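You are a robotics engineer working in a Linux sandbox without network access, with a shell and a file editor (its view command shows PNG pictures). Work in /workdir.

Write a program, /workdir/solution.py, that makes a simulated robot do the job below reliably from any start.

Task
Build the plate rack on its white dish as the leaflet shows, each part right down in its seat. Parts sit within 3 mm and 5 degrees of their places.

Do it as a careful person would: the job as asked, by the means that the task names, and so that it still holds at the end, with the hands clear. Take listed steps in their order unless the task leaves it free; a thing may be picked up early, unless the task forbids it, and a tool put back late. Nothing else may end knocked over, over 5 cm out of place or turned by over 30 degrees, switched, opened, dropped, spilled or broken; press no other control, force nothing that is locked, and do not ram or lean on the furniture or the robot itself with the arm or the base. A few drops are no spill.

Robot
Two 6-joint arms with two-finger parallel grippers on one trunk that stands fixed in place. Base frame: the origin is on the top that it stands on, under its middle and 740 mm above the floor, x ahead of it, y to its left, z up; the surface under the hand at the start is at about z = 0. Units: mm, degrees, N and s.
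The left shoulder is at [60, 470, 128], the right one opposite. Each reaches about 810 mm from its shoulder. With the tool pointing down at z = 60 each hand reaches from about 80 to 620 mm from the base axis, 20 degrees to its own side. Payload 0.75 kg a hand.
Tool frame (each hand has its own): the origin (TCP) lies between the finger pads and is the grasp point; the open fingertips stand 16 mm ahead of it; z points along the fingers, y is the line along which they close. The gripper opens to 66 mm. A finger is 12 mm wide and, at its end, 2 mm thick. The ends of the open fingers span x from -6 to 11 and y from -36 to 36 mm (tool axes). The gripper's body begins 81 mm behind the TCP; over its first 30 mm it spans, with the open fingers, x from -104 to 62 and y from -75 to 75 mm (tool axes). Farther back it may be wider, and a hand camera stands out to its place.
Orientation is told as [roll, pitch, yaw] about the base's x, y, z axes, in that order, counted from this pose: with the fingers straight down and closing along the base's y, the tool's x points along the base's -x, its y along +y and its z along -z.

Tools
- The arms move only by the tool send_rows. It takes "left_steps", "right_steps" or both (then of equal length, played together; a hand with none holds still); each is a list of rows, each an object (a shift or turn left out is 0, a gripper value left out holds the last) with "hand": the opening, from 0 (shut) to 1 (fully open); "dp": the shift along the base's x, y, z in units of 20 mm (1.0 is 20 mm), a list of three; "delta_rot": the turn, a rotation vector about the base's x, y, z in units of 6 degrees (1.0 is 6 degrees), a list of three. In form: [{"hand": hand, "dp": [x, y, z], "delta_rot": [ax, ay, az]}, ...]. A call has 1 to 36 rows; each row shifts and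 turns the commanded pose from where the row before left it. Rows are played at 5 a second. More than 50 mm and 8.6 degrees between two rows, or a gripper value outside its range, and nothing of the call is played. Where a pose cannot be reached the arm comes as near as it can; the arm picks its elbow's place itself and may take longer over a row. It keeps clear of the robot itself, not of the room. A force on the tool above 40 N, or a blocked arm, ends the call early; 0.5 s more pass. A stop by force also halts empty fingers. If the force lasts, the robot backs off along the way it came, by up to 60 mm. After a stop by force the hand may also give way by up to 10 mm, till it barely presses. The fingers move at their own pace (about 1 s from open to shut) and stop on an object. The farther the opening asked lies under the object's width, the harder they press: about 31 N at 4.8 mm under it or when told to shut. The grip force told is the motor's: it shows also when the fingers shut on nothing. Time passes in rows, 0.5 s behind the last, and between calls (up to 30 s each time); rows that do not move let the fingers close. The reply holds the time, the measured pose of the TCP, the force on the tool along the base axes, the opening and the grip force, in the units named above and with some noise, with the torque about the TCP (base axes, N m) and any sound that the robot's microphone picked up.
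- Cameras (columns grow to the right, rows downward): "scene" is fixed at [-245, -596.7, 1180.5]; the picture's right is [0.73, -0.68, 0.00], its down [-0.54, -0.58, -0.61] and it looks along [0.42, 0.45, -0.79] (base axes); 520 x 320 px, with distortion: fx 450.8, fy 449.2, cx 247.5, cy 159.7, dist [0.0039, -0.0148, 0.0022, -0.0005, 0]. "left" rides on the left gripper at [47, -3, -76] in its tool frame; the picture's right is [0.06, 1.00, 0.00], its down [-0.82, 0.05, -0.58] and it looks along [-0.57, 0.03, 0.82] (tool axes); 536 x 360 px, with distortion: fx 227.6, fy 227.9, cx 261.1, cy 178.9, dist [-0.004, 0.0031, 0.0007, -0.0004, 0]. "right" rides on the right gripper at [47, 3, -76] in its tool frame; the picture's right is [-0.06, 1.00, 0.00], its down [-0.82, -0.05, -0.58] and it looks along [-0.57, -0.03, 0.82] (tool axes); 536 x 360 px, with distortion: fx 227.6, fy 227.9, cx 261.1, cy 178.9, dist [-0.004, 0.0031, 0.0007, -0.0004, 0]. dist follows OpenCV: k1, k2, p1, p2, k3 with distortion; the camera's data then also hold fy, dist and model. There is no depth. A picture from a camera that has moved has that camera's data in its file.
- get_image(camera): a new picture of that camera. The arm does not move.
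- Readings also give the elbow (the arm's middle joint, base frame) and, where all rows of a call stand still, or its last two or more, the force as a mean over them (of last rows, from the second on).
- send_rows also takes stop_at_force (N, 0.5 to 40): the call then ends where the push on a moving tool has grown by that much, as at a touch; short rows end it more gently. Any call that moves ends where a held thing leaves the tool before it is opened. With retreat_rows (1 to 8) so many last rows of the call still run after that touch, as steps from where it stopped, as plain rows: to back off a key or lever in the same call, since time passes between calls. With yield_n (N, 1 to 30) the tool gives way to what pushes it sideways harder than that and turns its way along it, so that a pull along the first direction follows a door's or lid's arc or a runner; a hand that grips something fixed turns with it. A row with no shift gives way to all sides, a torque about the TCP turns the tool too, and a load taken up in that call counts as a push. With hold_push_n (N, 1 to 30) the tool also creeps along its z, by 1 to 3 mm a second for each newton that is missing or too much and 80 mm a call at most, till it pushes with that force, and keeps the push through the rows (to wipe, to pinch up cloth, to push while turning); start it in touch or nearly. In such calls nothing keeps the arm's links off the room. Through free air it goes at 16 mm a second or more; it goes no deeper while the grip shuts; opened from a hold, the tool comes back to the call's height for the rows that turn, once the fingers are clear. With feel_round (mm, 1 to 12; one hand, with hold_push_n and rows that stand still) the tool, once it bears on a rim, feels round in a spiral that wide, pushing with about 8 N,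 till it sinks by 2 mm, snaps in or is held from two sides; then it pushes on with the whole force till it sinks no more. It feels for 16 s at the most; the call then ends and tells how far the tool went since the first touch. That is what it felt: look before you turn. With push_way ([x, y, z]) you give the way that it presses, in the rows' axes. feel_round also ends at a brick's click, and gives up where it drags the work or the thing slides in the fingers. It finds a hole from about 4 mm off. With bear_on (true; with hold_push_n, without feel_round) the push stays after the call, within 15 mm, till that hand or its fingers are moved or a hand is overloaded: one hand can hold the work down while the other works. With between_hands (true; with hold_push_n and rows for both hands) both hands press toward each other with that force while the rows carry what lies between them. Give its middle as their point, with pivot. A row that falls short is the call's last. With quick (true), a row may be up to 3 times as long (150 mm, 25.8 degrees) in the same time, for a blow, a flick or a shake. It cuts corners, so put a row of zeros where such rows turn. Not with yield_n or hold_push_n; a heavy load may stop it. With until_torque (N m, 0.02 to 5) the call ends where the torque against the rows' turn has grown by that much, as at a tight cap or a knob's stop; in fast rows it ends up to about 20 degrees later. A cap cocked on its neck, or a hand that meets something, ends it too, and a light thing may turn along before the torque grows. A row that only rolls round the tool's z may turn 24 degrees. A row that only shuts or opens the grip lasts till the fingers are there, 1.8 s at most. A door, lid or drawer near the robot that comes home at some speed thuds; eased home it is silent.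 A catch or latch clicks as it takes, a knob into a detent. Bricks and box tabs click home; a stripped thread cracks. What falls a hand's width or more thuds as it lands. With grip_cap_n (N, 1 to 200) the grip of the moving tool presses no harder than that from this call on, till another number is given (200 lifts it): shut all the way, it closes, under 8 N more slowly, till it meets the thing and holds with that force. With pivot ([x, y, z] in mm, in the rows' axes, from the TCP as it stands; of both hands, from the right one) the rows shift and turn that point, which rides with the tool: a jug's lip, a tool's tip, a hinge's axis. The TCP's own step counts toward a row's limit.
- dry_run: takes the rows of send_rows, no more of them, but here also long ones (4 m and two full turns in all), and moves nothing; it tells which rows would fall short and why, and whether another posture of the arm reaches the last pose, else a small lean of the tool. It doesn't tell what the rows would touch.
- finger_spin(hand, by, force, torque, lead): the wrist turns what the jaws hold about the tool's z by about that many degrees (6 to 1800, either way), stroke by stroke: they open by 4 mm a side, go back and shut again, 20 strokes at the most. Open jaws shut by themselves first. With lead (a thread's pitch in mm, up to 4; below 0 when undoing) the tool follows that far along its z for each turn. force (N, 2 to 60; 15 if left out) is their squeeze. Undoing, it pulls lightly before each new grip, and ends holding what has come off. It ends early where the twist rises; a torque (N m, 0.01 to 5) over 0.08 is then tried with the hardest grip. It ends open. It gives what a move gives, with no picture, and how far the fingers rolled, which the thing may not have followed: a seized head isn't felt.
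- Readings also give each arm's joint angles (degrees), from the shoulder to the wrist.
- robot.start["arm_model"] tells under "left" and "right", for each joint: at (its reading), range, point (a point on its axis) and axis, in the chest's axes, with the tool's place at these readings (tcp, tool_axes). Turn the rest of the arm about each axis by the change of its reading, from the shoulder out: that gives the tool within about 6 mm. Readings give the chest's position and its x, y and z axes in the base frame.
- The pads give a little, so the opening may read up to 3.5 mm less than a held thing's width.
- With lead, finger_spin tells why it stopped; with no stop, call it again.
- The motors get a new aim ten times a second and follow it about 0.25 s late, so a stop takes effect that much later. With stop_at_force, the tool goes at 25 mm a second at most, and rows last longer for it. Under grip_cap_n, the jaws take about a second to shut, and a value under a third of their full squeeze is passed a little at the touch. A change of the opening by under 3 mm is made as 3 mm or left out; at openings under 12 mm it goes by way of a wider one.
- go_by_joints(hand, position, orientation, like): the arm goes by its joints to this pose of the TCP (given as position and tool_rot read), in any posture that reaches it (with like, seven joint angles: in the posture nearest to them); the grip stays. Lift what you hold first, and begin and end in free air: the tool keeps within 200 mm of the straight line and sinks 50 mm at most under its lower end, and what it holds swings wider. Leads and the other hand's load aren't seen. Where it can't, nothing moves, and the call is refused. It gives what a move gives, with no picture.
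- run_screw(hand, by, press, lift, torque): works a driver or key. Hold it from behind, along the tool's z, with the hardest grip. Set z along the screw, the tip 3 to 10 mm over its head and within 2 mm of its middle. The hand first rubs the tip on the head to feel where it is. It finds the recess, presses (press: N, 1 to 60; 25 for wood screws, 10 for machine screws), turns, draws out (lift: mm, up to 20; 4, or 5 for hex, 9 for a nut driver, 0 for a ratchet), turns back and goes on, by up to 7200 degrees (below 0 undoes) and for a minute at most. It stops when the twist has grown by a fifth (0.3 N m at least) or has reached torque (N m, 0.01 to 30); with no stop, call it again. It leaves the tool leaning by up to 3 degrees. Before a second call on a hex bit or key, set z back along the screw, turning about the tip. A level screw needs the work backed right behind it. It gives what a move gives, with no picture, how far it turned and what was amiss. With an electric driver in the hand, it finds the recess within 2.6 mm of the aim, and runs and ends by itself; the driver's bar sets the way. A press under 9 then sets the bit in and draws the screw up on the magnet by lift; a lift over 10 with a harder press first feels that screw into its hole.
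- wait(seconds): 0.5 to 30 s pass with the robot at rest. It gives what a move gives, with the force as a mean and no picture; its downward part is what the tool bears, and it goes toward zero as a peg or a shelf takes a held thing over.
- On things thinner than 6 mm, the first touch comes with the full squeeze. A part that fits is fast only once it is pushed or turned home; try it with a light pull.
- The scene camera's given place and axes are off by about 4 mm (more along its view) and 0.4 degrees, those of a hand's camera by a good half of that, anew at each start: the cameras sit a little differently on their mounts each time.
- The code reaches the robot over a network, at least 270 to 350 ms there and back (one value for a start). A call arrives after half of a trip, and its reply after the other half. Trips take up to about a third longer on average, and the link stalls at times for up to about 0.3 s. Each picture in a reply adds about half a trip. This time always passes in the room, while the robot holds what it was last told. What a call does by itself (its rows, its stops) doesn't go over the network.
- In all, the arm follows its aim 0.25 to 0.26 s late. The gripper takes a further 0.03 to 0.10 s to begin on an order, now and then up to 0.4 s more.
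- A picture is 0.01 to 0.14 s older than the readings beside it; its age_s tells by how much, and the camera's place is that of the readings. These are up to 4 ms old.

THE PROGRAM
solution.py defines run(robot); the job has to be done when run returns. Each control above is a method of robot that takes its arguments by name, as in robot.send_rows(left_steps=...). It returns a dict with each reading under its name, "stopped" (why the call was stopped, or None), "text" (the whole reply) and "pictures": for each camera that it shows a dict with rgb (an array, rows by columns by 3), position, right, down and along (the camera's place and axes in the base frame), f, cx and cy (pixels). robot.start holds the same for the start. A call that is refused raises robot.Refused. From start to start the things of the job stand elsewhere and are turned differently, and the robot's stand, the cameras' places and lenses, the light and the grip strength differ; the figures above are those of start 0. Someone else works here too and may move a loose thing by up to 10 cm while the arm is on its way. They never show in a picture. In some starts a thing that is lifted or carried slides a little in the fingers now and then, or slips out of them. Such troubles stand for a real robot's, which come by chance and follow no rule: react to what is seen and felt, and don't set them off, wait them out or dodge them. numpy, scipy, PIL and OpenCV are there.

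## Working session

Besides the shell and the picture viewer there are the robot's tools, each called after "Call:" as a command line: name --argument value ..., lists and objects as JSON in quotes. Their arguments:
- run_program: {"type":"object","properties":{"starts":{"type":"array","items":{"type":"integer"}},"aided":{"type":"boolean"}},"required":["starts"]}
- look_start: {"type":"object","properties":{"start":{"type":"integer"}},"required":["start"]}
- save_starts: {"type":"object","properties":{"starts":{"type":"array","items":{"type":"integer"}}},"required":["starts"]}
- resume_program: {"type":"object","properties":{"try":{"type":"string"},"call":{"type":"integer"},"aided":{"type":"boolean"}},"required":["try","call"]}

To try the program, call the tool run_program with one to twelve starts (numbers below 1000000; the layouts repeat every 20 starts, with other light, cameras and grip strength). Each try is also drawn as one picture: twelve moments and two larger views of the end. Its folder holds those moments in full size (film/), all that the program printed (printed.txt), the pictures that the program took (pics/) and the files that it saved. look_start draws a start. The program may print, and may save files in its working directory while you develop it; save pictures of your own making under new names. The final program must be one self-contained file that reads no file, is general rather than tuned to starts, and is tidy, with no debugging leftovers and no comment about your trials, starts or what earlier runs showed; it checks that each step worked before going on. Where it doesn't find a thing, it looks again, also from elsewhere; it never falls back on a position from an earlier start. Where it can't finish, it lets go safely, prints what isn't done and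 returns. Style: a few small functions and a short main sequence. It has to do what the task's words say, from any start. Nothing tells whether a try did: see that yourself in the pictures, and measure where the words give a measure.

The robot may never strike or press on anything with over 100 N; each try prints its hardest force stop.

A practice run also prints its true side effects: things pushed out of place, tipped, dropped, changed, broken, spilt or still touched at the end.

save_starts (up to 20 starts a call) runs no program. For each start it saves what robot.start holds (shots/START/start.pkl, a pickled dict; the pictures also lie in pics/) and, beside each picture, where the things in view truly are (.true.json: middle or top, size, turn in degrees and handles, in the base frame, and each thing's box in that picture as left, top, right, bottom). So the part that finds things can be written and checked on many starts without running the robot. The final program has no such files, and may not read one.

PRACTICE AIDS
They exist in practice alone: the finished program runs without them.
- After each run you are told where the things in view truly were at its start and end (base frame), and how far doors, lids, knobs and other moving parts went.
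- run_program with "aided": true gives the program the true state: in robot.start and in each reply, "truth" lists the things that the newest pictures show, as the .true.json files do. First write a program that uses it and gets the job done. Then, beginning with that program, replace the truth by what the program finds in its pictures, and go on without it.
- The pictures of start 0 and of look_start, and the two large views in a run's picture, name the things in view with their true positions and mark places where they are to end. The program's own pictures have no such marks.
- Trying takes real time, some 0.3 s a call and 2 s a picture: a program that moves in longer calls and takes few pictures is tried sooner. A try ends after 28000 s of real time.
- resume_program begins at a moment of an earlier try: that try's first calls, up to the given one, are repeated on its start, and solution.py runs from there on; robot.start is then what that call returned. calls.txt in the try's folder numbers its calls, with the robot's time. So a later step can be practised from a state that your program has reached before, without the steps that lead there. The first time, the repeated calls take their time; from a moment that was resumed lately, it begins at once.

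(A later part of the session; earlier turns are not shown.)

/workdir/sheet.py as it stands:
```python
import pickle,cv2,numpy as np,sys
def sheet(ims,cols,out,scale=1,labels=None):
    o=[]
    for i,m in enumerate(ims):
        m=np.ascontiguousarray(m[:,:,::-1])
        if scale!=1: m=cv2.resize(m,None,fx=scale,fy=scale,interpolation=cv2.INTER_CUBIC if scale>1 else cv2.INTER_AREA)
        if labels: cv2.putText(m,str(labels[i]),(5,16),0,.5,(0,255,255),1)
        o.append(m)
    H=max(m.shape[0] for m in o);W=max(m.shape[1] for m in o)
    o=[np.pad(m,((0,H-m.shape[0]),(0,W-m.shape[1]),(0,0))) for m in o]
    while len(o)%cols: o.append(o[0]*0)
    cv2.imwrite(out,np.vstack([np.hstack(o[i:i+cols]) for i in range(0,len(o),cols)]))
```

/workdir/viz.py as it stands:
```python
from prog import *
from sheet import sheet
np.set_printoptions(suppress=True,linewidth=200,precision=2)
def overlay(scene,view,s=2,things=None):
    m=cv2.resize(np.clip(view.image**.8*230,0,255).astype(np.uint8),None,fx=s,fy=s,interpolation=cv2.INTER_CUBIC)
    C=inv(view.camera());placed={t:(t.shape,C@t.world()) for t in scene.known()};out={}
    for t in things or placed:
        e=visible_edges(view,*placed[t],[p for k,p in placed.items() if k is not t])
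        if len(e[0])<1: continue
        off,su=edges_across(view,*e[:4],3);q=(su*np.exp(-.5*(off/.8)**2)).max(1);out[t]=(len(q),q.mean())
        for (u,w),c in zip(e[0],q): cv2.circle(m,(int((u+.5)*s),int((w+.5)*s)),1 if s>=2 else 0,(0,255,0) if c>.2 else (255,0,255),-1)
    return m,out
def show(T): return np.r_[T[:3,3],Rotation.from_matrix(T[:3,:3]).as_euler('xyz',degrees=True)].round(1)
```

```bash
cd /workdir && cat src/e_scene.py src/f_moves.py
```

```text
# ---------------------------------------------------------------- what is known of the scene

GOOD_MATCH = 0.2
FIXTURES = ["dish", *STANDS]
DBG = []


class Thing:
    """A part or a fixture; its pose T is in the base frame, or in the tool frame of the arm that holds it."""

    def __init__(self, kind, slot):
        self.kind, self.shape, self.slot = kind, SHAPES[kind], slot
        self.T, self.holder, self.seat, self.lost = None, None, None, True
        self.hits, self.samples, self.matched = 0, 0, False

    def world(self):
        return self.holder.tool() @ self.T if self.holder else self.T

    def twists(self, size):
        """How the thing moves with each number of the filter's state."""
        matrix = self.holder.twists(self.holder.q, size) if self.holder else np.zeros((6, size))
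        matrix[:, self.slot] += adjoint(self.world())
        return matrix

    def doubt(self, mm, degrees):
        """The covariance of a slip between the fingers, or of a shift on the spot if the thing isn't held."""
        if not self.holder:
            return spread(mm, degrees, pose(self.shape.size * (0, 0, 0.5)))
        rolls = 1 if self.kind == "hoop" else 0.15
        return spread(mm * np.array([1, 0.1, 1]), degrees * np.array([rolls, 1, 0.15]), inv(self.T))

    def overlaps(self, shape, T):
        return (box_distance(apply(inv(self.world()) @ T, shape.edges[:, :3]), self.shape.boxes) < 2).mean() > 0.3

    def correct(self, change):
        if not self.lost:
            self.T = self.T @ pose_of(change)


class Scene:
    """The Kalman filter over both arms' errors and all things' poses."""

    def __init__(self, robot, kinds):
        self.arms = [Arm(robot, side, slice(36 * k, 36 * k + 36)) for k, side in enumerate(("left", "right"))]
        self.things = [Thing(kind, slice(72 + 6 * k, 78 + 6 * k)) for k, kind in enumerate(kinds)]
        self.size = 72 + 6 * len(kinds)
        self.cov = np.diag(np.r_[np.tile(ARM_DOUBT.ravel(), 2), np.ones(6 * len(kinds))] ** 2)

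    def of_kind(self, kind):
        return [thing for thing in self.things if thing.kind == kind]

    def known(self, *but):
        return [thing for thing in self.things if not thing.lost and thing not in but]

    def put(self, thing, T, doubt, moves_with=None, holder=None):
        """Gives a thing a new pose, whose error is that of something else (its twists) plus a doubt."""
        link = np.zeros((6, self.size)) if moves_with is None else adjoint(inv(T)) @ moves_with
        rows = link @ self.cov
        self.cov[thing.slot], self.cov[:, thing.slot] = rows, rows.T
        self.cov[thing.slot, thing.slot] = rows @ link.T + doubt
        thing.T, thing.holder, thing.lost, thing.hits = T, holder, False, 0

    def loosen(self, thing, doubt):
        self.cov[thing.slot, thing.slot] += doubt
        thing.hits = 0

    def drift(self, arm, keep, scale=1.0):
        """Lets the part of an arm's error that its model doesn't explain fade to this share, and adds a new one."""
        numbers = np.arange(self.size)[arm.slot].reshape(6, 6)[DRIFT]
        arm.error[DRIFT] *= keep
        self.cov[numbers] *= keep
        self.cov[:, numbers] *= keep
        self.cov[numbers, numbers] += (1 - keep ** 2) * (scale * ARM_DOUBT[DRIFT]) ** 2

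    def seen_moving(self, view, things):
        """How things seem to move in a view, each in its own frame, with each number of the state."""
        camera = view.arm.twists(view.q, self.size, camera=True)
        return np.vstack([adjoint(inv(thing.world())) @ (thing.twists(self.size) - camera) for thing in things])

    def fuse(self, H, prior, twist, information):
        """Spreads a fitted twist, which had this prior covariance, over the whole state."""
        gain = self.cov @ H.T
        change = gain @ np.linalg.solve(prior, twist)
        self.cov -= gain @ np.linalg.solve(np.eye(len(prior)) + information @ prior, information) @ gain.T
        self.cov = (self.cov + self.cov.T) / 2
        for member in self.arms + self.things:
            member.correct(change[member.slot])

    def placed(self, view, things):
        into_camera = inv(view.camera())
        return [(thing.shape, into_camera @ thing.world()) for thing in things]

    def samples_in(self, view, thing):
        return len(visible_edges(view, *self.placed(view, [thing])[0], self.placed(view, self.known(thing)))[0])

    def update(self, view, group, least=GOOD_MATCH):
        """Corrects the state by those of these things that match the picture; False if none does."""
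        if not group:
            return False
        H = self.seen_moving(view, group)
        prior = H @ self.cov @ H.T + np.kron(np.eye(len(group)), spread(0.12, 0.06))
        twist, information, grades, _ = match(view, self.placed(view, group), prior,
                                              self.placed(view, self.known(*group)))
        if grades.min() < least:
            return self.update(view, [thing for thing, value in zip(group, grades) if value >= least], least)
        self.fuse(H, prior, twist, information)
        for thing in group:
            thing.hits, thing.matched = thing.hits + 1, True
        return True

    def observe(self, view, things):
        """Takes in a picture: first the things that are well known, all together, then each of the others."""
        arm, told = view.arm, view.arm.chain(view.q)[0]
        way = np.linalg.norm(step_between(arm.last_seen_from, told) * (1, 1, 1, 200, 200, 200))
        arm.last_seen_from = told
        self.drift(arm, np.exp(-(way + 1) / 100))
        for thing in things:
            thing.matched, thing.samples = False, self.samples_in(view, thing)
        things = sorted([thing for thing in things if thing.samples >= 12], key=lambda thing: -thing.samples)
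        steady = [thing for thing in things if thing.hits >= 2 and not thing.holder]
        if not self.update(view, steady) and sum(thing.samples for thing in steady) > 100:
            self.drift(arm, 0, 4)
            self.update(view, steady, 1.3 * GOOD_MATCH)
        for thing in things:
            if thing not in steady:
                self.update(view, [thing])

    def detect(self, thing, views, attitudes):
        """Searches pictures for a thing wherever it may be, and enters it; True if it was found."""
        shape, others, guesses, best = thing.shape, self.known(thing), [], (25, None, None)
        if thing.kind in STANDS:
            shape = shape.with_parts(SHAPES[STANDS[thing.kind][0]], STANDS[thing.kind][1])
        for view in views:
            hulls = [apply(T, np.array(list(product(*box)))) for other, T in self.placed(view, others)
                     for box in other.boxes]
            free = view.free_of([hull for hull in hulls if hull[:, 2].min() > 20], 2)
            guesses += [(*guess, view) for attitude in attitudes for guess in likely_poses(view, shape, attitude, free)]

        def refined(T, view, degrees):
            prior = spread(4, degrees, pose((0, 0, 0), T[:3, :3].T))
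            twist, _, grades, counts = match(view, [(shape, inv(view.camera()) @ T)], prior, self.placed(view, others))
            return T @ pose_of(twist), (grades[0] - GOOD_MATCH) * counts[0]

        for s0, T, view in sorted(guesses, key=lambda guess: -guess[0])[:10]:
            T, merit = refined(T, view, (4, 4, 3))
            if merit > 0 and not any(other.overlaps(shape, T) for other in others):
                merit += sum(refined(T, other, 1.5)[1] for other in views if other is not view)
                best = max(best, (merit, T, view), key=lambda entry: entry[0])
                DBG.append((s0, merit, 0, 0, T, views.index(view)))
        if best[2]:
            self.adopt(thing, *best[1:], views)
        return best[2] is not None

    def adopt(self, thing, T, view, views):
        """Enters a thing that seems to be at T in one view, and refines its pose by all the views."""
        if thing.lost and thing.kind in FIXTURES:
            level = at(*T[:2, 3], BOARD_TOP, yaw=np.degrees(np.arctan2(T[1, 0], T[0, 0])))
            self.put(thing, level, spread((30, 30, 0.2), (0.03, 0.03, 8)))
        elif thing.lost:
            self.put(thing, T, spread(30, 10))
        H, noise = self.seen_moving(view, [thing]), spread(3, 1.5)
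        prior = H @ self.cov @ H.T
        self.fuse(H, prior, prior @ np.linalg.solve(prior + noise, twist_of(inv(thing.T) @ T)), np.linalg.inv(noise))
        for other in sorted(views, key=lambda other: (other is not view, -self.samples_in(other, thing))):
            self.observe(other, [thing])


# ---------------------------------------------------------------- moving about and looking

def furniture_points():
    """Points on the board and on the leaning leaflet, in the dish's frame."""
    board = np.mgrid[-120:201:10, -430:431:10, 0:1].reshape(3, -1).T
    y, z = np.mgrid[-210:221:10, -16:320:10].reshape(2, -1)
    return np.vstack([board, np.c_[229 + 0.6 * z, y, z]])


FURNITURE = furniture_points()
SOUGHT = ["dish", "hoop stand", "peg stand", "cup", "rail", "rail", "bar", "bar", "divider stand"]
PARKED = (200, 400, 280, 0, 10, 0)
LOOKOUTS = [(300, 100, 220, 0, 20, 0), (280, 320, 240, 0, 18, 0), (470, 320, 220, 0, 20, 0),
            (470, 160, 175, 0, 0, -90), (470, 400, 220, 0, 10, -90), (290, 420, 230, 0, 15, -90)]


def on_side(arm, x, y, z, roll, pitch, yaw):
    """A tool pose that is given for the left arm, mirrored for the right one."""
    side = 1 if arm.side == "left" else -1
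    return pointing_down(x, side * y, z, side * roll, pitch, side * yaw)


def obstacles(scene, *but):
    points = [apply(thing.T, thing.shape.edges[::2, :3]) for thing in scene.known(*but) if not thing.holder]
    points += [apply(dish.T, FURNITURE) for dish in scene.known() if dish.kind == "dish"]
    return np.vstack(points + [np.zeros((0, 3))])


def clearance(points, tool, opening, held=None):
    """How near the points come to the hand at this pose and to what it holds; 50 if all are farther off."""
    nearest = 50.0
    for T, boxes in [(tool, hand_boxes(opening))] + ([(tool @ held.T, held.shape.boxes)] if held else []):
        local = apply(inv(T), points)
        near = ((local > boxes[:, :, 0].min(axis=0) - 50) & (local < boxes[:, :, 1].max(axis=0) + 50)).all(axis=1)
        nearest = min(nearest, box_distance(local[near], boxes).min(initial=50))
    return nearest


def joint_path(arm, a, b):
    """Readings from a to b, one a row, at an easy pace."""
    step = step_between(arm.chain(a)[0], arm.chain(b)[0])
    rows = max(np.linalg.norm(step[:3]) / 24, np.degrees(np.linalg.norm(step[3:])) / 5,
               np.degrees(np.abs(b - a).max()) / 5)
    return [a + part * (b - a) for part in eased(int(rows) + 3)] if rows > 0.05 else [b]


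def highest(arm, T, height):
    """The readings for this pose raised to the height, or as near to that as the arm can go."""
    for lift in np.r_[np.arange(height - T[2, 3], 0, -15), 0]:
        q = arm.solve(raised(T, lift), margin=0)
        if q is not None:
            return q
    return None


def travel(scene, arm, goal, lowest=0):
    """Goes up, across and down to the goal, only as high as is needed to stay clear of everything."""
    start, end, points = arm.tool(), arm.solve(goal, margin=0), obstacles(scene)
    if end is None:
        raise Trouble(f"the {arm.side} arm cannot reach that place")
    best = (-1, [])
    for height in np.arange(max(lowest, min(start[2, 3], goal[2, 3])), 360, 20):
        up, over = highest(arm, start, height), highest(arm, goal, height)
        up = arm.q if up is None else up
        across = joint_path(arm, up, over)
        room = min(clearance(points, arm.tool(q), arm.opening, arm.held) for q in across)
        if room > best[0] + 1:
            best = (room, joint_path(arm, arm.q, up) + across + joint_path(arm, over, end))
        if room > 18:
            break
    if best[0] < 4:
        raise Trouble(f"no free way for the {arm.side} arm")
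    arm.follow(best[1])


def park(scene, arm):
    goal = on_side(arm, *PARKED)
    if np.linalg.norm(arm.tool()[:3, 3] - goal[:3, 3]) > 60:
        travel(scene, arm, goal, 200)


def take_turn(scene, arm):
    """Gets the other arm out of this one's way."""
    for other in scene.arms:
        if other is not arm:
            park(scene, other)


def view_from(scene, arm, lookout):
    take_turn(scene, arm)
    travel(scene, arm, on_side(arm, *lookout), 190)
    return arm.picture()


def survey(scene):
    """Finds the dish with each arm, then the stands with their parts, then the loose parts."""
    views = [view_from(scene, arm, lookout) for arm in scene.arms for lookout in LOOKOUTS]
    for arm in scene.arms:
        if not scene.detect(scene.things[0], [view for view in views if view.arm is arm], [at(z=BOARD_TOP)]):
            raise Trouble("the dish was not found")
    for thing in scene.things:
        if thing.lost and thing.kind in SOUGHT and scene.detect(thing, views, [at(z=BOARD_TOP)]):
            kind, places = STANDS.get(thing.kind, (None, []))
            for part, place in zip(scene.of_kind(kind), places):
                scene.put(part, thing.T @ place, spread((0.7, 0.7, 0.3), (2, 1, 0.5)), thing.twists(scene.size))
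    for view in views:
        scene.observe(view, [thing for thing in scene.known() if thing.kind not in SOUGHT])


def search(scene):
    """Looks all round again for parts that are lost."""
    lost = [thing for thing in scene.things if thing.lost]
    if lost:
        views = [view_from(scene, arm, lookout) for arm in scene.arms for lookout in LOOKOUTS]
        for view in views:
            scene.observe(view, scene.known())
        for thing in lost:
            scene.detect(thing, views, [at(z=BOARD_TOP)])


def look(scene, arm, *needed):
    """Takes in a new picture; raises Trouble if one of the needed things isn't about where it should be."""
    view = arm.picture()
    scene.observe(view, scene.known())
    for thing in needed:
        if not thing.matched:
            scene.loosen(thing, thing.doubt(6, 7))
            if not scene.update(view, [thing], 1.2 * GOOD_MATCH):
                thing.lost = not thing.holder
                raise Trouble(f"the {thing.kind} is not seen where it should be")
    return view
```

```bash
cd /workdir && cat src/g_skills.py src/z_debug.py build.py sub.py
```

```text
# ---------------------------------------------------------------- seats and grips

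class Seat:
    """Where a part belongs: its x axis runs between two points of what bears it, and it sinks in so deep."""

    def __init__(self, kind, depth, *ends):
        self.kind, self.depth, self.ends, self.part = kind, depth, ends, None

    def world(self):
        return self.part.world()

    def twists(self, size):
        return self.part.twists(size)

    def place(self):
        a, b = (apply(bearer.world(), np.array(point)) for bearer, point in self.ends)
        return at(*(a + b) / 2, yaw=np.degrees(np.arctan2(*(b - a)[1::-1])))

    def miss(self, part):
        """How far a part's feet and middle are beside and above their places in this seat, at the most."""
        points = np.vstack([FEET[self.kind], part.shape.size * (0, 0, 0.5)])
        offsets = [apply(part.world() @ turn, points) - apply(self.place(), points) for turn in turns_of(self.kind)]
        return min((np.linalg.norm(offset[:, :2], axis=1).max(), offset[:, 2].max()) for offset in offsets)


FEET = {kind: np.array([(-x, 0, 0), (x, 0, 0)], float)
        for kind, x in dict(bar=95, rail=100, hoop=46, peg=0, cup=65, divider=24.5).items()}
WEIGHTS = dict(bar=0.08, rail=0.09, hoop=0.06, peg=0.01, cup=0.08, divider=0.02)
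SLENDER = ("hoop", "peg", "divider")


def rack_seats(dish):
    """All seats in the leaflet's order; like parts go from the far side of the arm that sets them."""
    bars = [Seat("bar", 8, (dish, (-95, y, DISH_FLOOR)), (dish, (95, y, DISH_FLOOR))) for y in BAR_FRAMES]
    rails = [Seat("rail", 24, *[(bar, (x, 0, 16)) for bar in bars]) for x in (-BAR_NOTCH, BAR_NOTCH)]
    hoops = [Seat("hoop", 20.5, *[(rail, (x, 0, 15.5)) for rail in rails]) for x in RAIL_HOLES]
    pegs = [Seat("peg", 20, *[(bar, (x + side, 0, 20)) for side in (-1, 1)])
            for bar in bars[::-1] for x in (BAR_HOLE, -BAR_HOLE)]
    cup = Seat("cup", 8, (dish, (-65, CUP_FRAME, DISH_FLOOR)), (dish, (65, CUP_FRAME, DISH_FLOOR)))
    divider = Seat("divider", 81.5, (cup, (0, -25, 3.5)), (cup, (0, 25, 3.5)))
    return bars + rails + hoops + pegs + [cup, divider]


GRIPS = {
    "bar": [pointing_down(x, 0, 34, pitch=lean) for x in (0, -20, 20) for lean in (-10, -20, -30)],
    "rail": [pointing_down(x, 0, 28, pitch=lean) for x, lean in ((0, -20), (0, -30), (-25, -20), (-25, -30), (0, -40))],
    "hoop": [pointing_down(0, 0, 96, roll=roll) @ at(z=-9) for roll in (-25, 25)],
    "peg": [pointing_down(0, 0, 96, pitch=lean) for lean in (-10, 0, -20)],
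    "cup": [pointing_down(0, 0, 76, pitch=lean) for lean in (0, -15, 15)],
    "divider": [pointing_down(0, 0, 98, pitch=lean) for lean in (0, -15)],
}


def turns_of(kind):
    """The turns about its upright axis that leave a part as it was."""
    return [at(yaw=yaw) for yaw in range(0, 360, 45 if kind == "peg" else 180)]


def roomiest(points, tool, kind):
    """The most room that the fingers can have round a part and among these points, and the opening for it."""
    width = SHAPES[kind].size[1]
    return max((min((opening - width) / 2, *(clearance(points, tool @ at(z=-back), opening) for back in (0, 20))),
                opening) for opening in np.minimum(width + np.array([16, 12, 8]), FULL_OPENING))


def easiest_turn(arm, kind, T, grip, points, lift):
    """The cost and the turn for gripping a part that is at T; the cost is infinite if there is no way."""
    best = (np.inf, None)
    for turn in turns_of(kind):
        tool = T @ turn @ grip
        q = arm.solve(tool)
        if q is None or arm.solve(raised(tool, lift)) is None or arm.solve(tool @ at(z=-50)) is None:
            continue
        room = roomiest(points, tool, kind)[0]
        if room > 1.5:
            cost = 0.7 * (8 - room) + 0.5 * abs(q[5]) + abs(q[3]) + 4 * max(0, 1 - q[2])
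            best = min(best, (cost, turn), key=lambda entry: entry[0])
    return best


def plan(scene, parts, seat):
    """The arm, part, grip and turn that bring one of these parts into the seat most easily, or None."""
    best = (np.inf, None)
    bearers = [getattr(bearer, "part", bearer) for bearer, _ in seat.ends]
    for arm, (rank, grip) in product(scene.arms, enumerate(GRIPS[seat.kind])):
        set_cost, set_turn = easiest_turn(arm, seat.kind, seat.place(), grip, obstacles(scene, *bearers, *parts),
                                          seat.depth + 25)
        for part in parts if 0.5 * rank + set_cost < best[0] else []:
            take_cost, take_turn = easiest_turn(arm, seat.kind, part.T, grip, obstacles(scene, part), 50)
            cost = 0.5 * rank + set_cost + take_cost
            best = min(best, (cost, (arm, part, take_turn, grip, set_turn)), key=lambda entry: entry[0])
    return best[1]


# ---------------------------------------------------------------- taking and setting parts

def pick(scene, arm, part, turn, grip):
    """Takes a part with this grip and lifts it free; afterwards its own frame is turned to suit the grip."""
    clear = 24 + part.shape.size[2] - grip[2, 3]
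    take_turn(scene, arm)
    arm.set_opening(FULL_OPENING)
    travel(scene, arm, part.T @ turn @ grip @ at(z=-clear - 20))
    for back in (clear, 0, 0):
        scene.loosen(part, spread((2, 2, 0), (0, 0, 2)) if back else spread(0.3, 0.3))
        look(scene, arm, part)
        if back:
            arm.set_opening(roomiest(obstacles(scene, part), part.T @ turn @ grip, part.kind)[1])
        arm.settle(part.T @ turn @ grip @ at(z=-back), within=1.3)
    arm.close()
    if arm.opening < 0.4 or abs(arm.opening - part.shape.size[1] + 1.5) > 3:
        raise Trouble(f"the fingers shut to {arm.opening} mm on the {part.kind}")
    off = twist_of(inv(arm.tool()) @ part.T @ turn @ grip) * (1, 0, 1, part.kind == "hoop", 1, 0)
    scene.put(part, pose_of(off) @ inv(grip), spread((1, 0.5, 1), (0.5, 1, 0.5), grip), holder=arm)
    arm.held, arm.load = part, WEIGHTS[part.kind]
    if part.seat:
        part.seat.part, part.seat = None, None
    arm.slide(raised(arm.tool(), 45), speed=6)
    check_hold(scene, arm, 1)


def check_hold(scene, arm, slip):
    """Looks at the held part, which may have slid by about this much."""
    part = arm.held
    if arm.opening < 0.4:
        raise Trouble(f"the {part.kind} has left the fingers")
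    scene.loosen(part, part.doubt(slip, 1.5 * slip))
    return look(scene, arm, part)


def let_go(scene, arm):
    """Opens the fingers where they are and backs away."""
    part = arm.held
    scene.put(part, part.world(), spread(1, 1), part.twists(scene.size))
    arm.held, arm.load = None, 0.0
    arm.set_opening(roomiest(obstacles(scene, part), arm.tool(), part.kind)[1])
    arm.slide(arm.tool() @ at(z=-45))
    arm.set_opening(FULL_OPENING)


def lower(arm, goal):
    """Lowers the tool till it is at the goal or sinks no more."""
    for _ in range(4):
        before = arm.tool()[2, 3]
        arm.slide(goal, speed=2.5)
        if arm.tool()[2, 3] - goal[2, 3] < 1.2 or before - arm.tool()[2, 3] < 0.8:
            return


def insert(scene, arm, seat, turn):
    """Brings the held part over its seat, lines it up by sight and lowers it in."""
    part, feet = arm.held, FEET[seat.kind]

    def goal(height, nudge=(0, 0)):
        return raised(at(*nudge) @ seat.place() @ turn @ inv(part.T), height)

    travel(scene, arm, goal(seat.depth + 22))
    check_hold(scene, arm, 1.5)
    for nudge in [(0, 0), (0, 0), (0, 1.2), (0, -1.2), (1.2, 0), (-1.2, 0)]:
        for height in (seat.depth + 12, seat.depth + 5):
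            arm.settle(goal(height, nudge), apply(part.T, feet))
            check_hold(scene, arm, 0.2)
        arm.settle(goal(height, nudge), apply(part.T, feet))
        if part.kind in SLENDER:
            arm.slide(goal(seat.depth - 11, nudge), speed=2.5)
            check_hold(scene, arm, 0.5)
            LOG('entered', (inv(seat.place()) @ part.world())[:3,3], seat.depth)
        if part.kind not in SLENDER or seat.miss(part)[1] < seat.depth - 4:
            lower(arm, goal(0 if part.kind in SLENDER else -2))
            LOG('lowered', (inv(seat.place()) @ part.world())[:3,3])
            above = np.inf
            while part.kind not in SLENDER and 3.5 < seat.miss(part)[1] < above - 2:
                above = seat.miss(part)[1]
                arm.feel_down()
                LOG('felt', (inv(seat.place()) @ part.world())[:3,3])
            check_hold(scene, arm, 1)
            LOG('after lower', np.round(seat.miss(part),1))
            if seat.miss(part)[1] < 5:
                arm.settle(goal(arm.tool()[2, 3] - goal(0)[2, 3]), within=1.0 if part.kind == "hoop" else 2.5)
                return
        arm.slide(raised(arm.tool(), seat.depth + 12 - seat.miss(part)[1]))
        check_hold(scene, arm, 1)
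    raise Trouble(f"the {part.kind} does not go into its seat")


def confirm(scene, arm, part, seat):
    """Looks whether a part that was let go sits in its seat, and if so books it there."""
    tilt = (2, 1, 0.3) if part.kind in SLENDER else 0.3
    scene.put(part, seat.place(), spread((0.7, 0.5, 1), tilt), seat.ends[0][0].twists(scene.size))
    look(scene, arm, part)
    beside, above = seat.miss(part)
    LOG('confirm', round(beside,1), round(above,1))
    if beside > 3 or above > 3:
        raise Trouble(f"the {part.kind} is {beside:.1f} mm beside and {above:.1f} mm above its seat")
    seat.part, part.seat = part, seat


def move_part(scene, seat, way):
    arm, part, take_turn, grip, set_turn = way
    pick(scene, arm, part, take_turn, grip)
    insert(scene, arm, seat, set_turn)
    let_go(scene, arm)
    confirm(scene, arm, part, seat)


def fill(scene, seat, seats):
    """Sets a loose part into this seat, by way of a free one if no arm reaches both the part and the seat."""
    parts = [part for part in scene.known() if part.kind == seat.kind and not part.seat]
    parts = [part for part in parts if seat.miss(part)[0] < 15] or parts
    way = plan(scene, parts, seat)
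    for halfway in [other for other in seats[::-1] if other.kind == seat.kind and not other.part and other is not seat]:
        first = None if way else plan(scene, parts, halfway)
        if first:
            move_part(scene, halfway, first)
            way = plan(scene, [halfway.part], seat)
    if not way:
        raise Trouble(f"no arm can bring a {seat.kind} to its seat")
    move_part(scene, seat, way)


def LOG(*a):
    pass


def build(scene, seats):
    for seat in seats:
        for attempt in range(3):
            try:
                if not seat.part:
                    fill(scene, seat, seats)
            except Trouble as trouble:
                print(seats.index(seat), trouble)
                for arm in scene.arms:
                    if arm.held:
                        return
                search(scene)
        if not seat.part:
            return
    for arm in scene.arms:
        park(scene, arm)


def run(robot):
    scene = Scene(robot, SOUGHT + ["hoop"] * 6 + ["peg"] * 4 + ["divider"])
    survey(scene)
    build(scene, rack_seats(scene.things[0]))
import pickle, traceback, time, os, sys, json
np.set_printoptions(suppress=True, linewidth=220, precision=1)
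class Rec:
    def __init__(s, robot): s.r = robot; s.start = robot.start; s.n = 0; s.log = []; s.truth = robot.start.get('truth'); s.clock = 0
    def __getattr__(s, name):
        f = getattr(s.r, name)
        def g(**kw):
            out = f(**kw); s.n += 1
            o = {k: v for k, v in out.items() if k not in ('pictures', 'text')}
            o['pictures'] = {c: {k: v for k, v in p.items() if k != 'rgb'} for c, p in out.get('pictures', {}).items()}
            if out.get('stopped') or 'sound' in out.get('text', '') or 'heard' in out.get('text', ''): LOG('!!', out.get('stopped'), [l for l in out['text'].splitlines() if 'sound' in l or 'heard' in l])
            s.log.append((name, kw, o)); s.clock = out.get('clock', s.clock)
            if name == 'get_image':
                s.truth = out.get('truth')
            else: s.last = out
            return out
        return g
    def __reduce__(s): return (dict, ())
import types
_m = types.ModuleType('prog'); sys.modules['prog'] = _m
for _c in (Scene, Thing, Arm, Shape, Seat, View): _c.__module__ = 'prog'; setattr(_m, _c.__name__, _c)
REC = None; LF = None
def LOG(*a):
    print('%4d %5.0f' % (REC.n, REC.clock), *a, file=LF, flush=True)
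def show(T): return np.r_[T[:3, 3], Rotation.from_matrix(T[:3, :3]).as_euler('xyz', degrees=True)].round(1)
def overlay(scene, view, s=2):
    m = cv2.resize(np.clip(view.image ** .8 * 230, 0, 255).astype(np.uint8), None, fx=s, fy=s, interpolation=cv2.INTER_CUBIC)
    C = inv(view.camera()); placed = {t: (t.shape, C @ t.world()) for t in scene.known()}; out = {}
    for t in placed:
        e = visible_edges(view, *placed[t], [p for k, p in placed.items() if k is not t])
        if len(e[0]) < 1: continue
        off, su = edges_across(view, *e[:4], 3); q = (su * np.exp(-.5 * (off / .8) ** 2)).max(1); out[t] = (len(q), q.mean())
        for (u, w), c in zip(e[0], q): cv2.circle(m, (int((u + .5) * s), int((w + .5) * s)), 1, (0, 255, 0) if c > .2 else (255, 0, 255), -1)
    return m, out
NAMES = dict(bar='cross bar', rail='long rail', hoop='plate hoop', peg='glass peg', cup='cutlery cup', divider='cup divider')
def true_of(scene, t):
    tr = REC.truth
    if not tr or t.kind not in NAMES: return ''
    tr = tr['things'] if isinstance(tr, dict) else tr
    dish = scene.things[0].T; D = at(305.5, 0, 16) @ inv(dish) @ at(yaw=0); c = apply(D @ t.world(), t.shape.size * (0, 0, .5))
    c0 = [x for x in tr if x['name'] == NAMES[t.kind]]
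    if not c0: return ''
    x = min(c0, key=lambda x: np.linalg.norm(c - x['centre']))
    return 'true %s yaw %s tilt %s err %s' % (np.array(x['centre']), x['yaw'], x['tilt'], (c - x['centre']).round(1))
_look = look
def look(scene, arm, *needed):
    pic = arm.picture; box = []
    arm.picture = lambda: (box.append(pic()), box[0])[1]
    try: return _look(scene, arm, *needed)
    finally:
        del arm.picture
        if box:
            m, out = overlay(scene, box[0]); cv2.putText(m, str(REC.n), (8, 30), 0, 1, (255, 255, 0), 2)
            cv2.imwrite('ov_%04d.jpg' % REC.n, m[:, :, ::-1], [1, 88])
            LOG('look', arm.side[0], show(arm.tool()), 'op', arm.opening, ' '.join('%s%s:%d/%.2f' % (t.kind[:3], '' if t.matched else '?', *v) for t, v in out.items() if v[0] > 40 or t in needed))
            for t in needed:
                LOG('    ', t.kind, 'held' if t.holder else '', show(t.T), 'dish:', show(inv(scene.things[0].T) @ t.world()), true_of(scene, t))
def logged(name):
    f = globals()[name]
    def g(*a, **k):
        LOG('>', name)
        try: return f(*a, **k)
        except Trouble as e: LOG('TROUBLE in', name, e); raise
    globals()[name] = g
for _n in ('pick', 'insert', 'let_go', 'confirm'): logged(_n)
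_fill = fill
def fill(scene, seat, seats):
    pickle.dump((scene, seats, seats.index(seat)), open('snap_%04d.pkl' % REC.n, 'wb'))
    LOG('=== fill', seats.index(seat), seat.kind)
    return _fill(scene, seat, seats)
_run = run
RESUME = None
def run(robot):
    global REC, LF
    REC = Rec(robot); LF = open('log.txt', 'w'); t0 = time.process_time()
    try:
        if RESUME:
            scene, seats, k = pickle.load(open(RESUME, 'rb')); REC.n = int(RESUME[-8:-4])
            for a in scene.arms: a.robot = REC
            old, seats = seats, rack_seats(scene.things[0])
            for o, s in zip(old, seats):
                s.part = o.part
                if s.part: s.part.seat = s
            for t in scene.things: t.shape = SHAPES[t.kind]
            build(scene, seats)
        else: _run(REC)
    except Exception as e:
        LOG(traceback.format_exc()); print('EXC', REC.n, repr(e))
    finally:
        pickle.dump(REC.log, open('rec.pkl', 'wb')); print('calls', REC.n, 'clock', REC.clock, 'cpu', round(time.process_time() - t0))
import glob,sys
parts=sorted(glob.glob('/workdir/src/[a-y]_*.py'))
s=''.join(open(p).read() for p in parts).rstrip()+'\n'
open('/workdir/prog.py','w').write(s)
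if len(sys.argv)>1:
    if sys.argv[1]=='debug': s+='\n\n'+open('/workdir/src/z_debug.py').read()
    if len(sys.argv)>2: s=s.replace('RESUME = None','RESUME = %r'%('/workdir/runs/%s/snap_%04d.pkl'%(sys.argv[2],int(sys.argv[3]))))
    open('/workdir/solution.py','w').write(s)
print(len(s.splitlines()),'lines')
def sub(f,a,b,n=1):
    f=f if '/' in f else [p for p in __import__('glob').glob('/workdir/src/'+f+'_*.py')][0]
    s=open(f).read(); assert s.count(a)>=1,(f,a); assert n!=1 or s.count(a)==1,('many',f,a); open(f,'w').write(s.replace(a,b))
```

```bash
cd /workdir; ls; ls runs | tail -20; cat lg.sh rp.py t9.py ev.py mont.py
```

```text
ba.pkl
ba.py
build.py
cams.pkl
core0.py
crop.py
err.py
ev.py
exp1.py
fake.py
j2.py
j3.py
j4.py
j5.py
jlog.py
leaf2.py
lg.sh
lib1.py
log.pkl
m0.py
mont.py
old
pics
plot.py
poses.py
prog.py
raw.py
rc.py
rp.py
runs
shapes0.py
sheet.py
shots
solution.py
src
start0
sub.py
survey.py
t2.py
t3.py
t4.py
t5.py
t6.py
t7.py
t8.py
t9.py
t_det.py
t_survey.py
v
viz.py
009_start7
010_start3
010_start7
011_start3
011_start7
012_start3
012_start7
013_start3
013_start7
014_start3
014_start7
015_start7
016_start1
016_start2
016_start3
016_start4
016_start5
016_start6
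016_start8
016_start9
#!/bin/bash
# lg.sh run from to : compact log (S=1 shows settles, L=1 shows look scores)
grep -v -e '^  File' -e '^    ' runs/$1/log.txt | awk -v a=${2:-0} -v b=${3:-99999} '$1>=a && $1<=b' | { [ -n "$S" ] && cat || grep -v ' settle '; } | { [ -n "$L" ] && cat || sed -e 's/\( op [0-9.]*\) .*/\1/'; } | sed -e 's/  */ /g' -e 's/\[ /[/g' -e 's/; the commanded pose is now the measured one//' -e 's/the left tool went since the first touch//' -e "s/'hold_push_n': 9, 'push_way': .0, 0, -1., //" -e 's/^ //' -e 's/\. / /g' -e 's/\.\]/]/g' | awk '/ look /{if(p)print p; p=$0; next} {if(p && ($3 ~ /^(hoop|peg|bar|rail|cup|divider)$/)){$1="";$2="";print p $0; p=""} else {if(p)print p; p=""; print}} END{if(p)print p}' | cut -c1-${W:-210}
from viz import *
import prog,pickle,raw,json,sys
class Stub:
    def __init__(s,run,first=1):
        s.P,s.L=raw.pics(run,first);s.n=0
    def get_image(s,camera):
        p=dict(s.L[s.n][2]['pictures'][camera]);p['rgb']=cv2.imread(s.P[s.n])[:,:,::-1].copy();return {'pictures':{camera:p}}
    def at(s,scene,n):
        s.n=n;side=s.L[n][1]['camera'];arm=[a for a in scene.arms if a.side==side][0];arm.robot=s
        k=max(k for k in s.L if k<n and s.L[k][0]!='get_image');arm.read(s.L[k][2]);return arm
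def load(run,n):
    sc,seats,k=pickle.load(open(f'/workdir/runs/{run}/snap_{n:04d}.pkl','rb'))
    for t in sc.things: t.shape=SHAPES[t.kind]
    return sc,seats,k
from rp import *
sc,seats,k=load('016_start1',283);R=Stub('016_start1')
part=min(sc.of_kind('hoop'),key=lambda t:abs(t.T[1,3]-220))
_g=prog.grade
def g(scores,shifts):
    share=unit(shifts[:,:3])**2;share/=share.max(axis=0)+.01
    print('  n',len(scores),round(scores.mean(),2),(scores@share/share.sum(0)),share.sum(0));return _g(scores,shifts)
for n in(285,288):
    arm=R.at(sc,n);sc.loosen(part,spread((2,2,0),(0,0,2)));v=arm.picture();sc.observe(v,sc.known(part));prog.grade=g;print(n,sc.samples_in(v,part),sc.update(v,[part]));prog.grade=_g
print(arm.white)
cv2.imwrite('v/m.jpg',np.hstack([cv2.resize((np.clip(v.image,0,1)*255).astype(np.uint8)[:,:,::-1],None,fx=1.4,fy=1.4),cv2.resize((v.colours[BLUE]*255).astype(np.uint8)[:,:,None].repeat(3,2),None,fx=1.4,fy=1.4)]))
# events in logs: slips (held pose jumps), moved things (truth jumps), big estimate errors
import sys,re,glob,pickle,numpy as np
np.set_printoptions(suppress=True,precision=1,linewidth=200)
num=lambda s:np.array([float(x) for x in re.findall(r'-?\d+\.?\d*',s)])
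for d in sorted(glob.glob('/workdir/runs/%s_start*'%sys.argv[1]),key=lambda d:int(d.split('start')[-1])):
    out=[];last=None;free=None
    for l in open(d+'/log.txt'):
        m=re.match(r'\s*(\d+)\s+\d+\s+(bar|rail|hoop|peg|cup|divider) (held)?\s*(\[.*?\]) dish: (\[.*?\])(.*)',l)
        if '> pick' in l: last=None
        if not m: continue
        n,k,held,T,D,rest=m.groups();T=num(T);e=re.search(r'err (\[.*\])',rest)
        if e and np.abs(num(e.group(1))).max()>4: out.append('%s %s err %s'%(n,k,num(e.group(1))))
        if held:
            if last is not None:
                dd=T-last;dd[3:]=(dd[3:]+180)%360-180
                if np.abs(dd[:3]).max()>3 or np.abs(dd[3:]).max()>2.5: out.append('%s %s jump %s'%(n,k,dd))
            else: out.append('%s:%s'%(k[0],T[[0,2]].round().astype(int).tolist()))
            last=T
    print(d.split('/')[-1],' '.join(out).replace(', ',','))
import sys,cv2,numpy as np
run=sys.argv[1];ims=[cv2.imread(f'/workdir/runs/{run}/ov_{int(n):04d}.jpg') for n in sys.argv[2:]]
k=2 if len(ims)<=4 else 3
ims+=[0*ims[0]]*(-len(ims)%k)
m=np.vstack([np.hstack(ims[i:i+k]) for i in range(0,len(ims),k)])
s=min(1,1500/m.shape[1]);cv2.imwrite('/workdir/v/m.jpg',cv2.resize(m,None,fx=s,fy=s,interpolation=cv2.INTER_AREA),[1,90])
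```

View /workdir/start0/pics/000_scene.png

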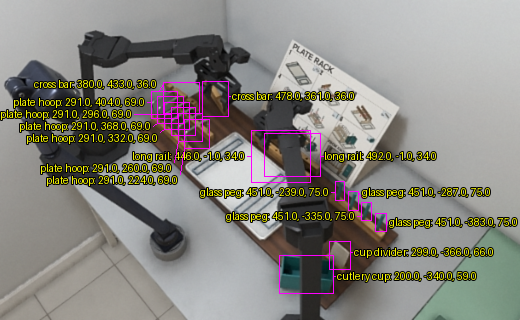

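```bash
cd /workdir && export OMP_NUM_THREADS=1; for s in 5 8 9; do tail -n 400 runs/016_start$s/log.txt | grep -n "TROUBLE" | tail -2; ls runs/016_start$s/snap* | tail -2; done; n=$(ls runs/016_start5/snap* | tail -1 | sed 's/.*snap_0*//;s/.pkl//'); ./lg.sh 016_start5 $n 9999 | tail -50; cat viz.py t6.py raw.py
```

```text
400: 336   752 TROUBLE in insert no free way for the left arm
runs/016_start5/snap_0270.pkl
runs/016_start5/snap_0295.pkl
400: 330   733 TROUBLE in insert no free way for the left arm
runs/016_start8/snap_0263.pkl
runs/016_start8/snap_0289.pkl
400: 339   760 TROUBLE in insert no free way for the left arm
runs/016_start9/snap_0276.pkl
runs/016_start9/snap_0300.pkl
295 655 look l [303.6 129.1 195 -155.1 -0 -179.9] op 65.9  hoop [303.2 108.2 53.6 0.2 0 -0.4] dish: [0 114.7 37.3 0.3 0 0.2] true [306 115 103] yaw -89.0 tilt 0 err [-0.5 -0.5 -0.4]
295 655 confirm 0.2 -0.4
295 655 === fill 10 peg
295 655 > pick
298 672 look r [435.1 -392.5 174.3 -179.4 10.9 179.4] op 65.7  peg [444.4 -393.1 19.8 0.4 -0.4 -90.7] dish: [146.9 -385 3.3 0.5 -0.3 -90 ] true [451 -383 75] yaw -90.0 tilt 0 err [1 -1.7 -0.7]
302 679 look r [437.9 -391 153.5 -179.6 10.3 179.6] op 23.5  peg [444.4 -393 19.8 0.4 -0.4 -90.7] dish: [146.9 -384.9 3.3 0.5 -0.3 -90 ] true [451 -383 75] yaw -90.0 tilt 0 err [1 -1.6 -0.7]
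304 682 look r [442.3 -391.9 115.8 -179.8 10.2 179.3] op 23.5  peg [444.4 -392.9 19.8 0.5 -0.3 -90.7] dish: [147 -384.7 3.4 0.5 -0.2 -90 ] true [451 -383 75] yaw -90.0 tilt 0 err [1 -1.5 -0.6]
308 690 look r [444.5 -392.8 160.6 -179.6 10.9 179.2] op 8.6  peg held [18.3 0.3 93.1 -179.9 -10.4 180 ] dish: [146.6 -385.1 49.2 -0.2 -0.5 -0.2] true [451 -384 120] yaw -90.0 tilt 0 err [0.6 -0.9 0.2]
308 690 > insert
310 698 look r [222.8 -66.4 180.7 180 10.6 -135.3] op 8.6  peg held [18.9 0 92.5 180 -10.4 180 ] dish: [-79.5 -61.9 69.9 0 -0.2 45.3] true [227 -61 139] yaw -71.0 tilt 0 err [-1.1 -1 1.9]
312 702 look r [223.2 -66 168.3 180 10.6 -135.3] op 8.6  peg held [18.9 -0 92.5 179.9 -10.4 180 ] dish: [-79.1 -61.5 57.5 -0.1 -0.2 45.3] true [227 -61 127] yaw -71.0 tilt 0 err [-0.7 -0.6 1.5]
314 704 look r [222.4 -65.7 160.7 -179.8 10.4 -135.7] op 8.6  peg held [18.9 -0.1 92.5 179.9 -10.4 -180 ] dish: [-79.8 -61.5 50 -0.2 -0.1 44.8] true [227 -60 119] yaw -71.0 tilt 0 err [-1.6 -1.4 2 ]
316 708 look r [223.1 -65.7 146.2 179.8 10.4 -135.8] op 8.6  peg held [18.9 -0.2 92.5 179.8 -10.5 -180 ] dish: [-79.6 -61.3 35.4 0.1 0 44.9] true [227 -60 104] yaw -71.0 tilt 1 err [-1.1 -1.3 2.4]
316 708 entered [-0 -0.2 9.2] 20
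318 713 lowered [1.1 1.7 1.5]
319 713 look r [223.6 -64.4 138.6 179.7 10.9 -135.5] op 8.6  peg held [19.4 -0.7 92.2 179.6 -11 180 ] dish: [-78.7 -60 28 -0.1 0 45.2] true [227 -59 97] yaw -72.0 tilt 2 err [-0.3 -0.9 2 ]
319 713 after lower [1.4 1.8]
319 713 > let_go
322 721 > confirm
323 721 look r [213.4 -74.4 178.2 179.9 10.7 -135.3] op 65.9  peg [221 -67.9 42.5 0.3 -0.2 -0.6] dish: [-79.7 -61 26.2 0.4 -0.3 0 ] true [226 -61 97] yaw -72.0 tilt 0 err [-0.5 -0.3 0.2]
323 721 confirm 0.4 0.0
323 721 > pick
326 733 look l [220.1 -60.9 194.4 179.9 9.5 89.2] op 65.9  peg [220.5 -67.5 42.4 0.2 -0.1 -0.6] dish: [-79.8 -60.8 26 0.3 -0.2 0 ] true [226 -61 97] yaw -72.0 tilt 0 err [-0.5 -0 -0 ]
329 738 look l [219.8 -62.9 175.5 179.8 9.5 89.2] op 23.7  peg [220.3 -67.6 42.3 0.1 -0 -0.7] dish: [-79.8 -60.7 25.9 0.1 -0.1 0 ] true [226 -61 97] yaw -72.0 tilt 0 err [-0.4 0.2 -0.1]
331 742 look l [219.1 -69.6 138.2 -179.9 9.9 89.4] op 23.7  peg [220.1 -67.6 42.3 -0 -0.1 -0.7] dish: [-79.7 -60.7 25.9 -0 -0.1 0 ] true [226 -61 97] yaw -72.0 tilt 0 err [-0.3 0.3 -0.1]
336 752 look l [219.8 -69.1 183.8 179.9 9.7 89.3] op 8.6  peg held [18.1 -0.2 94.4 179.9 -11 -180 ] dish: [-79.9 -60.1 71.3 0 1.3 -90 ] true [226 -60 142] yaw -72.0 tilt 0 err [-0.4 -1.4 0.3]
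336 752 > insert
336 752 TROUBLE in insert no free way for the left arm
from prog import *
from sheet import sheet
np.set_printoptions(suppress=True,linewidth=200,precision=2)
def overlay(scene,view,s=2,things=None):
    m=cv2.resize(np.clip(view.image**.8*230,0,255).astype(np.uint8),None,fx=s,fy=s,interpolation=cv2.INTER_CUBIC)
    C=inv(view.camera());placed={t:(t.shape,C@t.world()) for t in scene.known()};out={}
    for t in things or placed:
        e=visible_edges(view,*placed[t],[p for k,p in placed.items() if k is not t])
        if len(e[0])<1: continue
        off,su=edges_across(view,*e[:4],3);q=(su*np.exp(-.5*(off/.8)**2)).max(1);out[t]=(len(q),q.mean())
        for (u,w),c in zip(e[0],q): cv2.circle(m,(int((u+.5)*s),int((w+.5)*s)),1 if s>=2 else 0,(0,255,0) if c>.2 else (255,0,255),-1)
    return m,out
def show(T): return np.r_[T[:3,3],Rotation.from_matrix(T[:3,:3]).as_euler('xyz',degrees=True)].round(1)
from viz import *
import pickle,sys,time,prog
def mv(scene,seat,way):
    arm,part,tt,grip,st=way
    q1=arm.solve(part.T@tt@grip);q2=arm.solve(seat.place()@st@grip)
    print('  ',seat.kind,arm.side,'from',show(part.T@tt@grip).round(),'to',show(seat.place()@st@grip).round(),np.degrees(q1).round(),np.degrees(q2).round(),
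      'room',np.round(roomiest(obstacles(scene,part),part.T@tt@grip,part.kind)),np.round(roomiest(obstacles(scene,part,*[getattr(b,'part',b) for b,_ in seat.ends]),seat.place()@st@grip,part.kind)))
    if part.seat: part.seat.part=None
    part.T=seat.place();seat.part,part.seat=part,seat
prog.move_part=mv
for s in sys.argv[1:]:
    sc=pickle.load(open(f'v/sc{s}.pkl','rb'));seats=rack_seats(sc.things[0])
    for seat in seats:
        t=time.time();fill(sc,seat,seats);print('     t',round(time.time()-t,1))
import pickle,glob,cv2,numpy as np
def pics(run,first=1):
    L=pickle.load(open(f'/workdir/runs/{run}/rec.pkl','rb'))
    idx=[i for i,(n,kw,o) in enumerate(L,first) if n=='get_image']
    fs=sorted(glob.glob(f'/workdir/runs/{run}/pics/*.png'),key=lambda f:int(f.split('/')[-1].split('_')[0]))
    return dict(zip(idx,fs[-len(idx):])),dict(enumerate(L,first))
```

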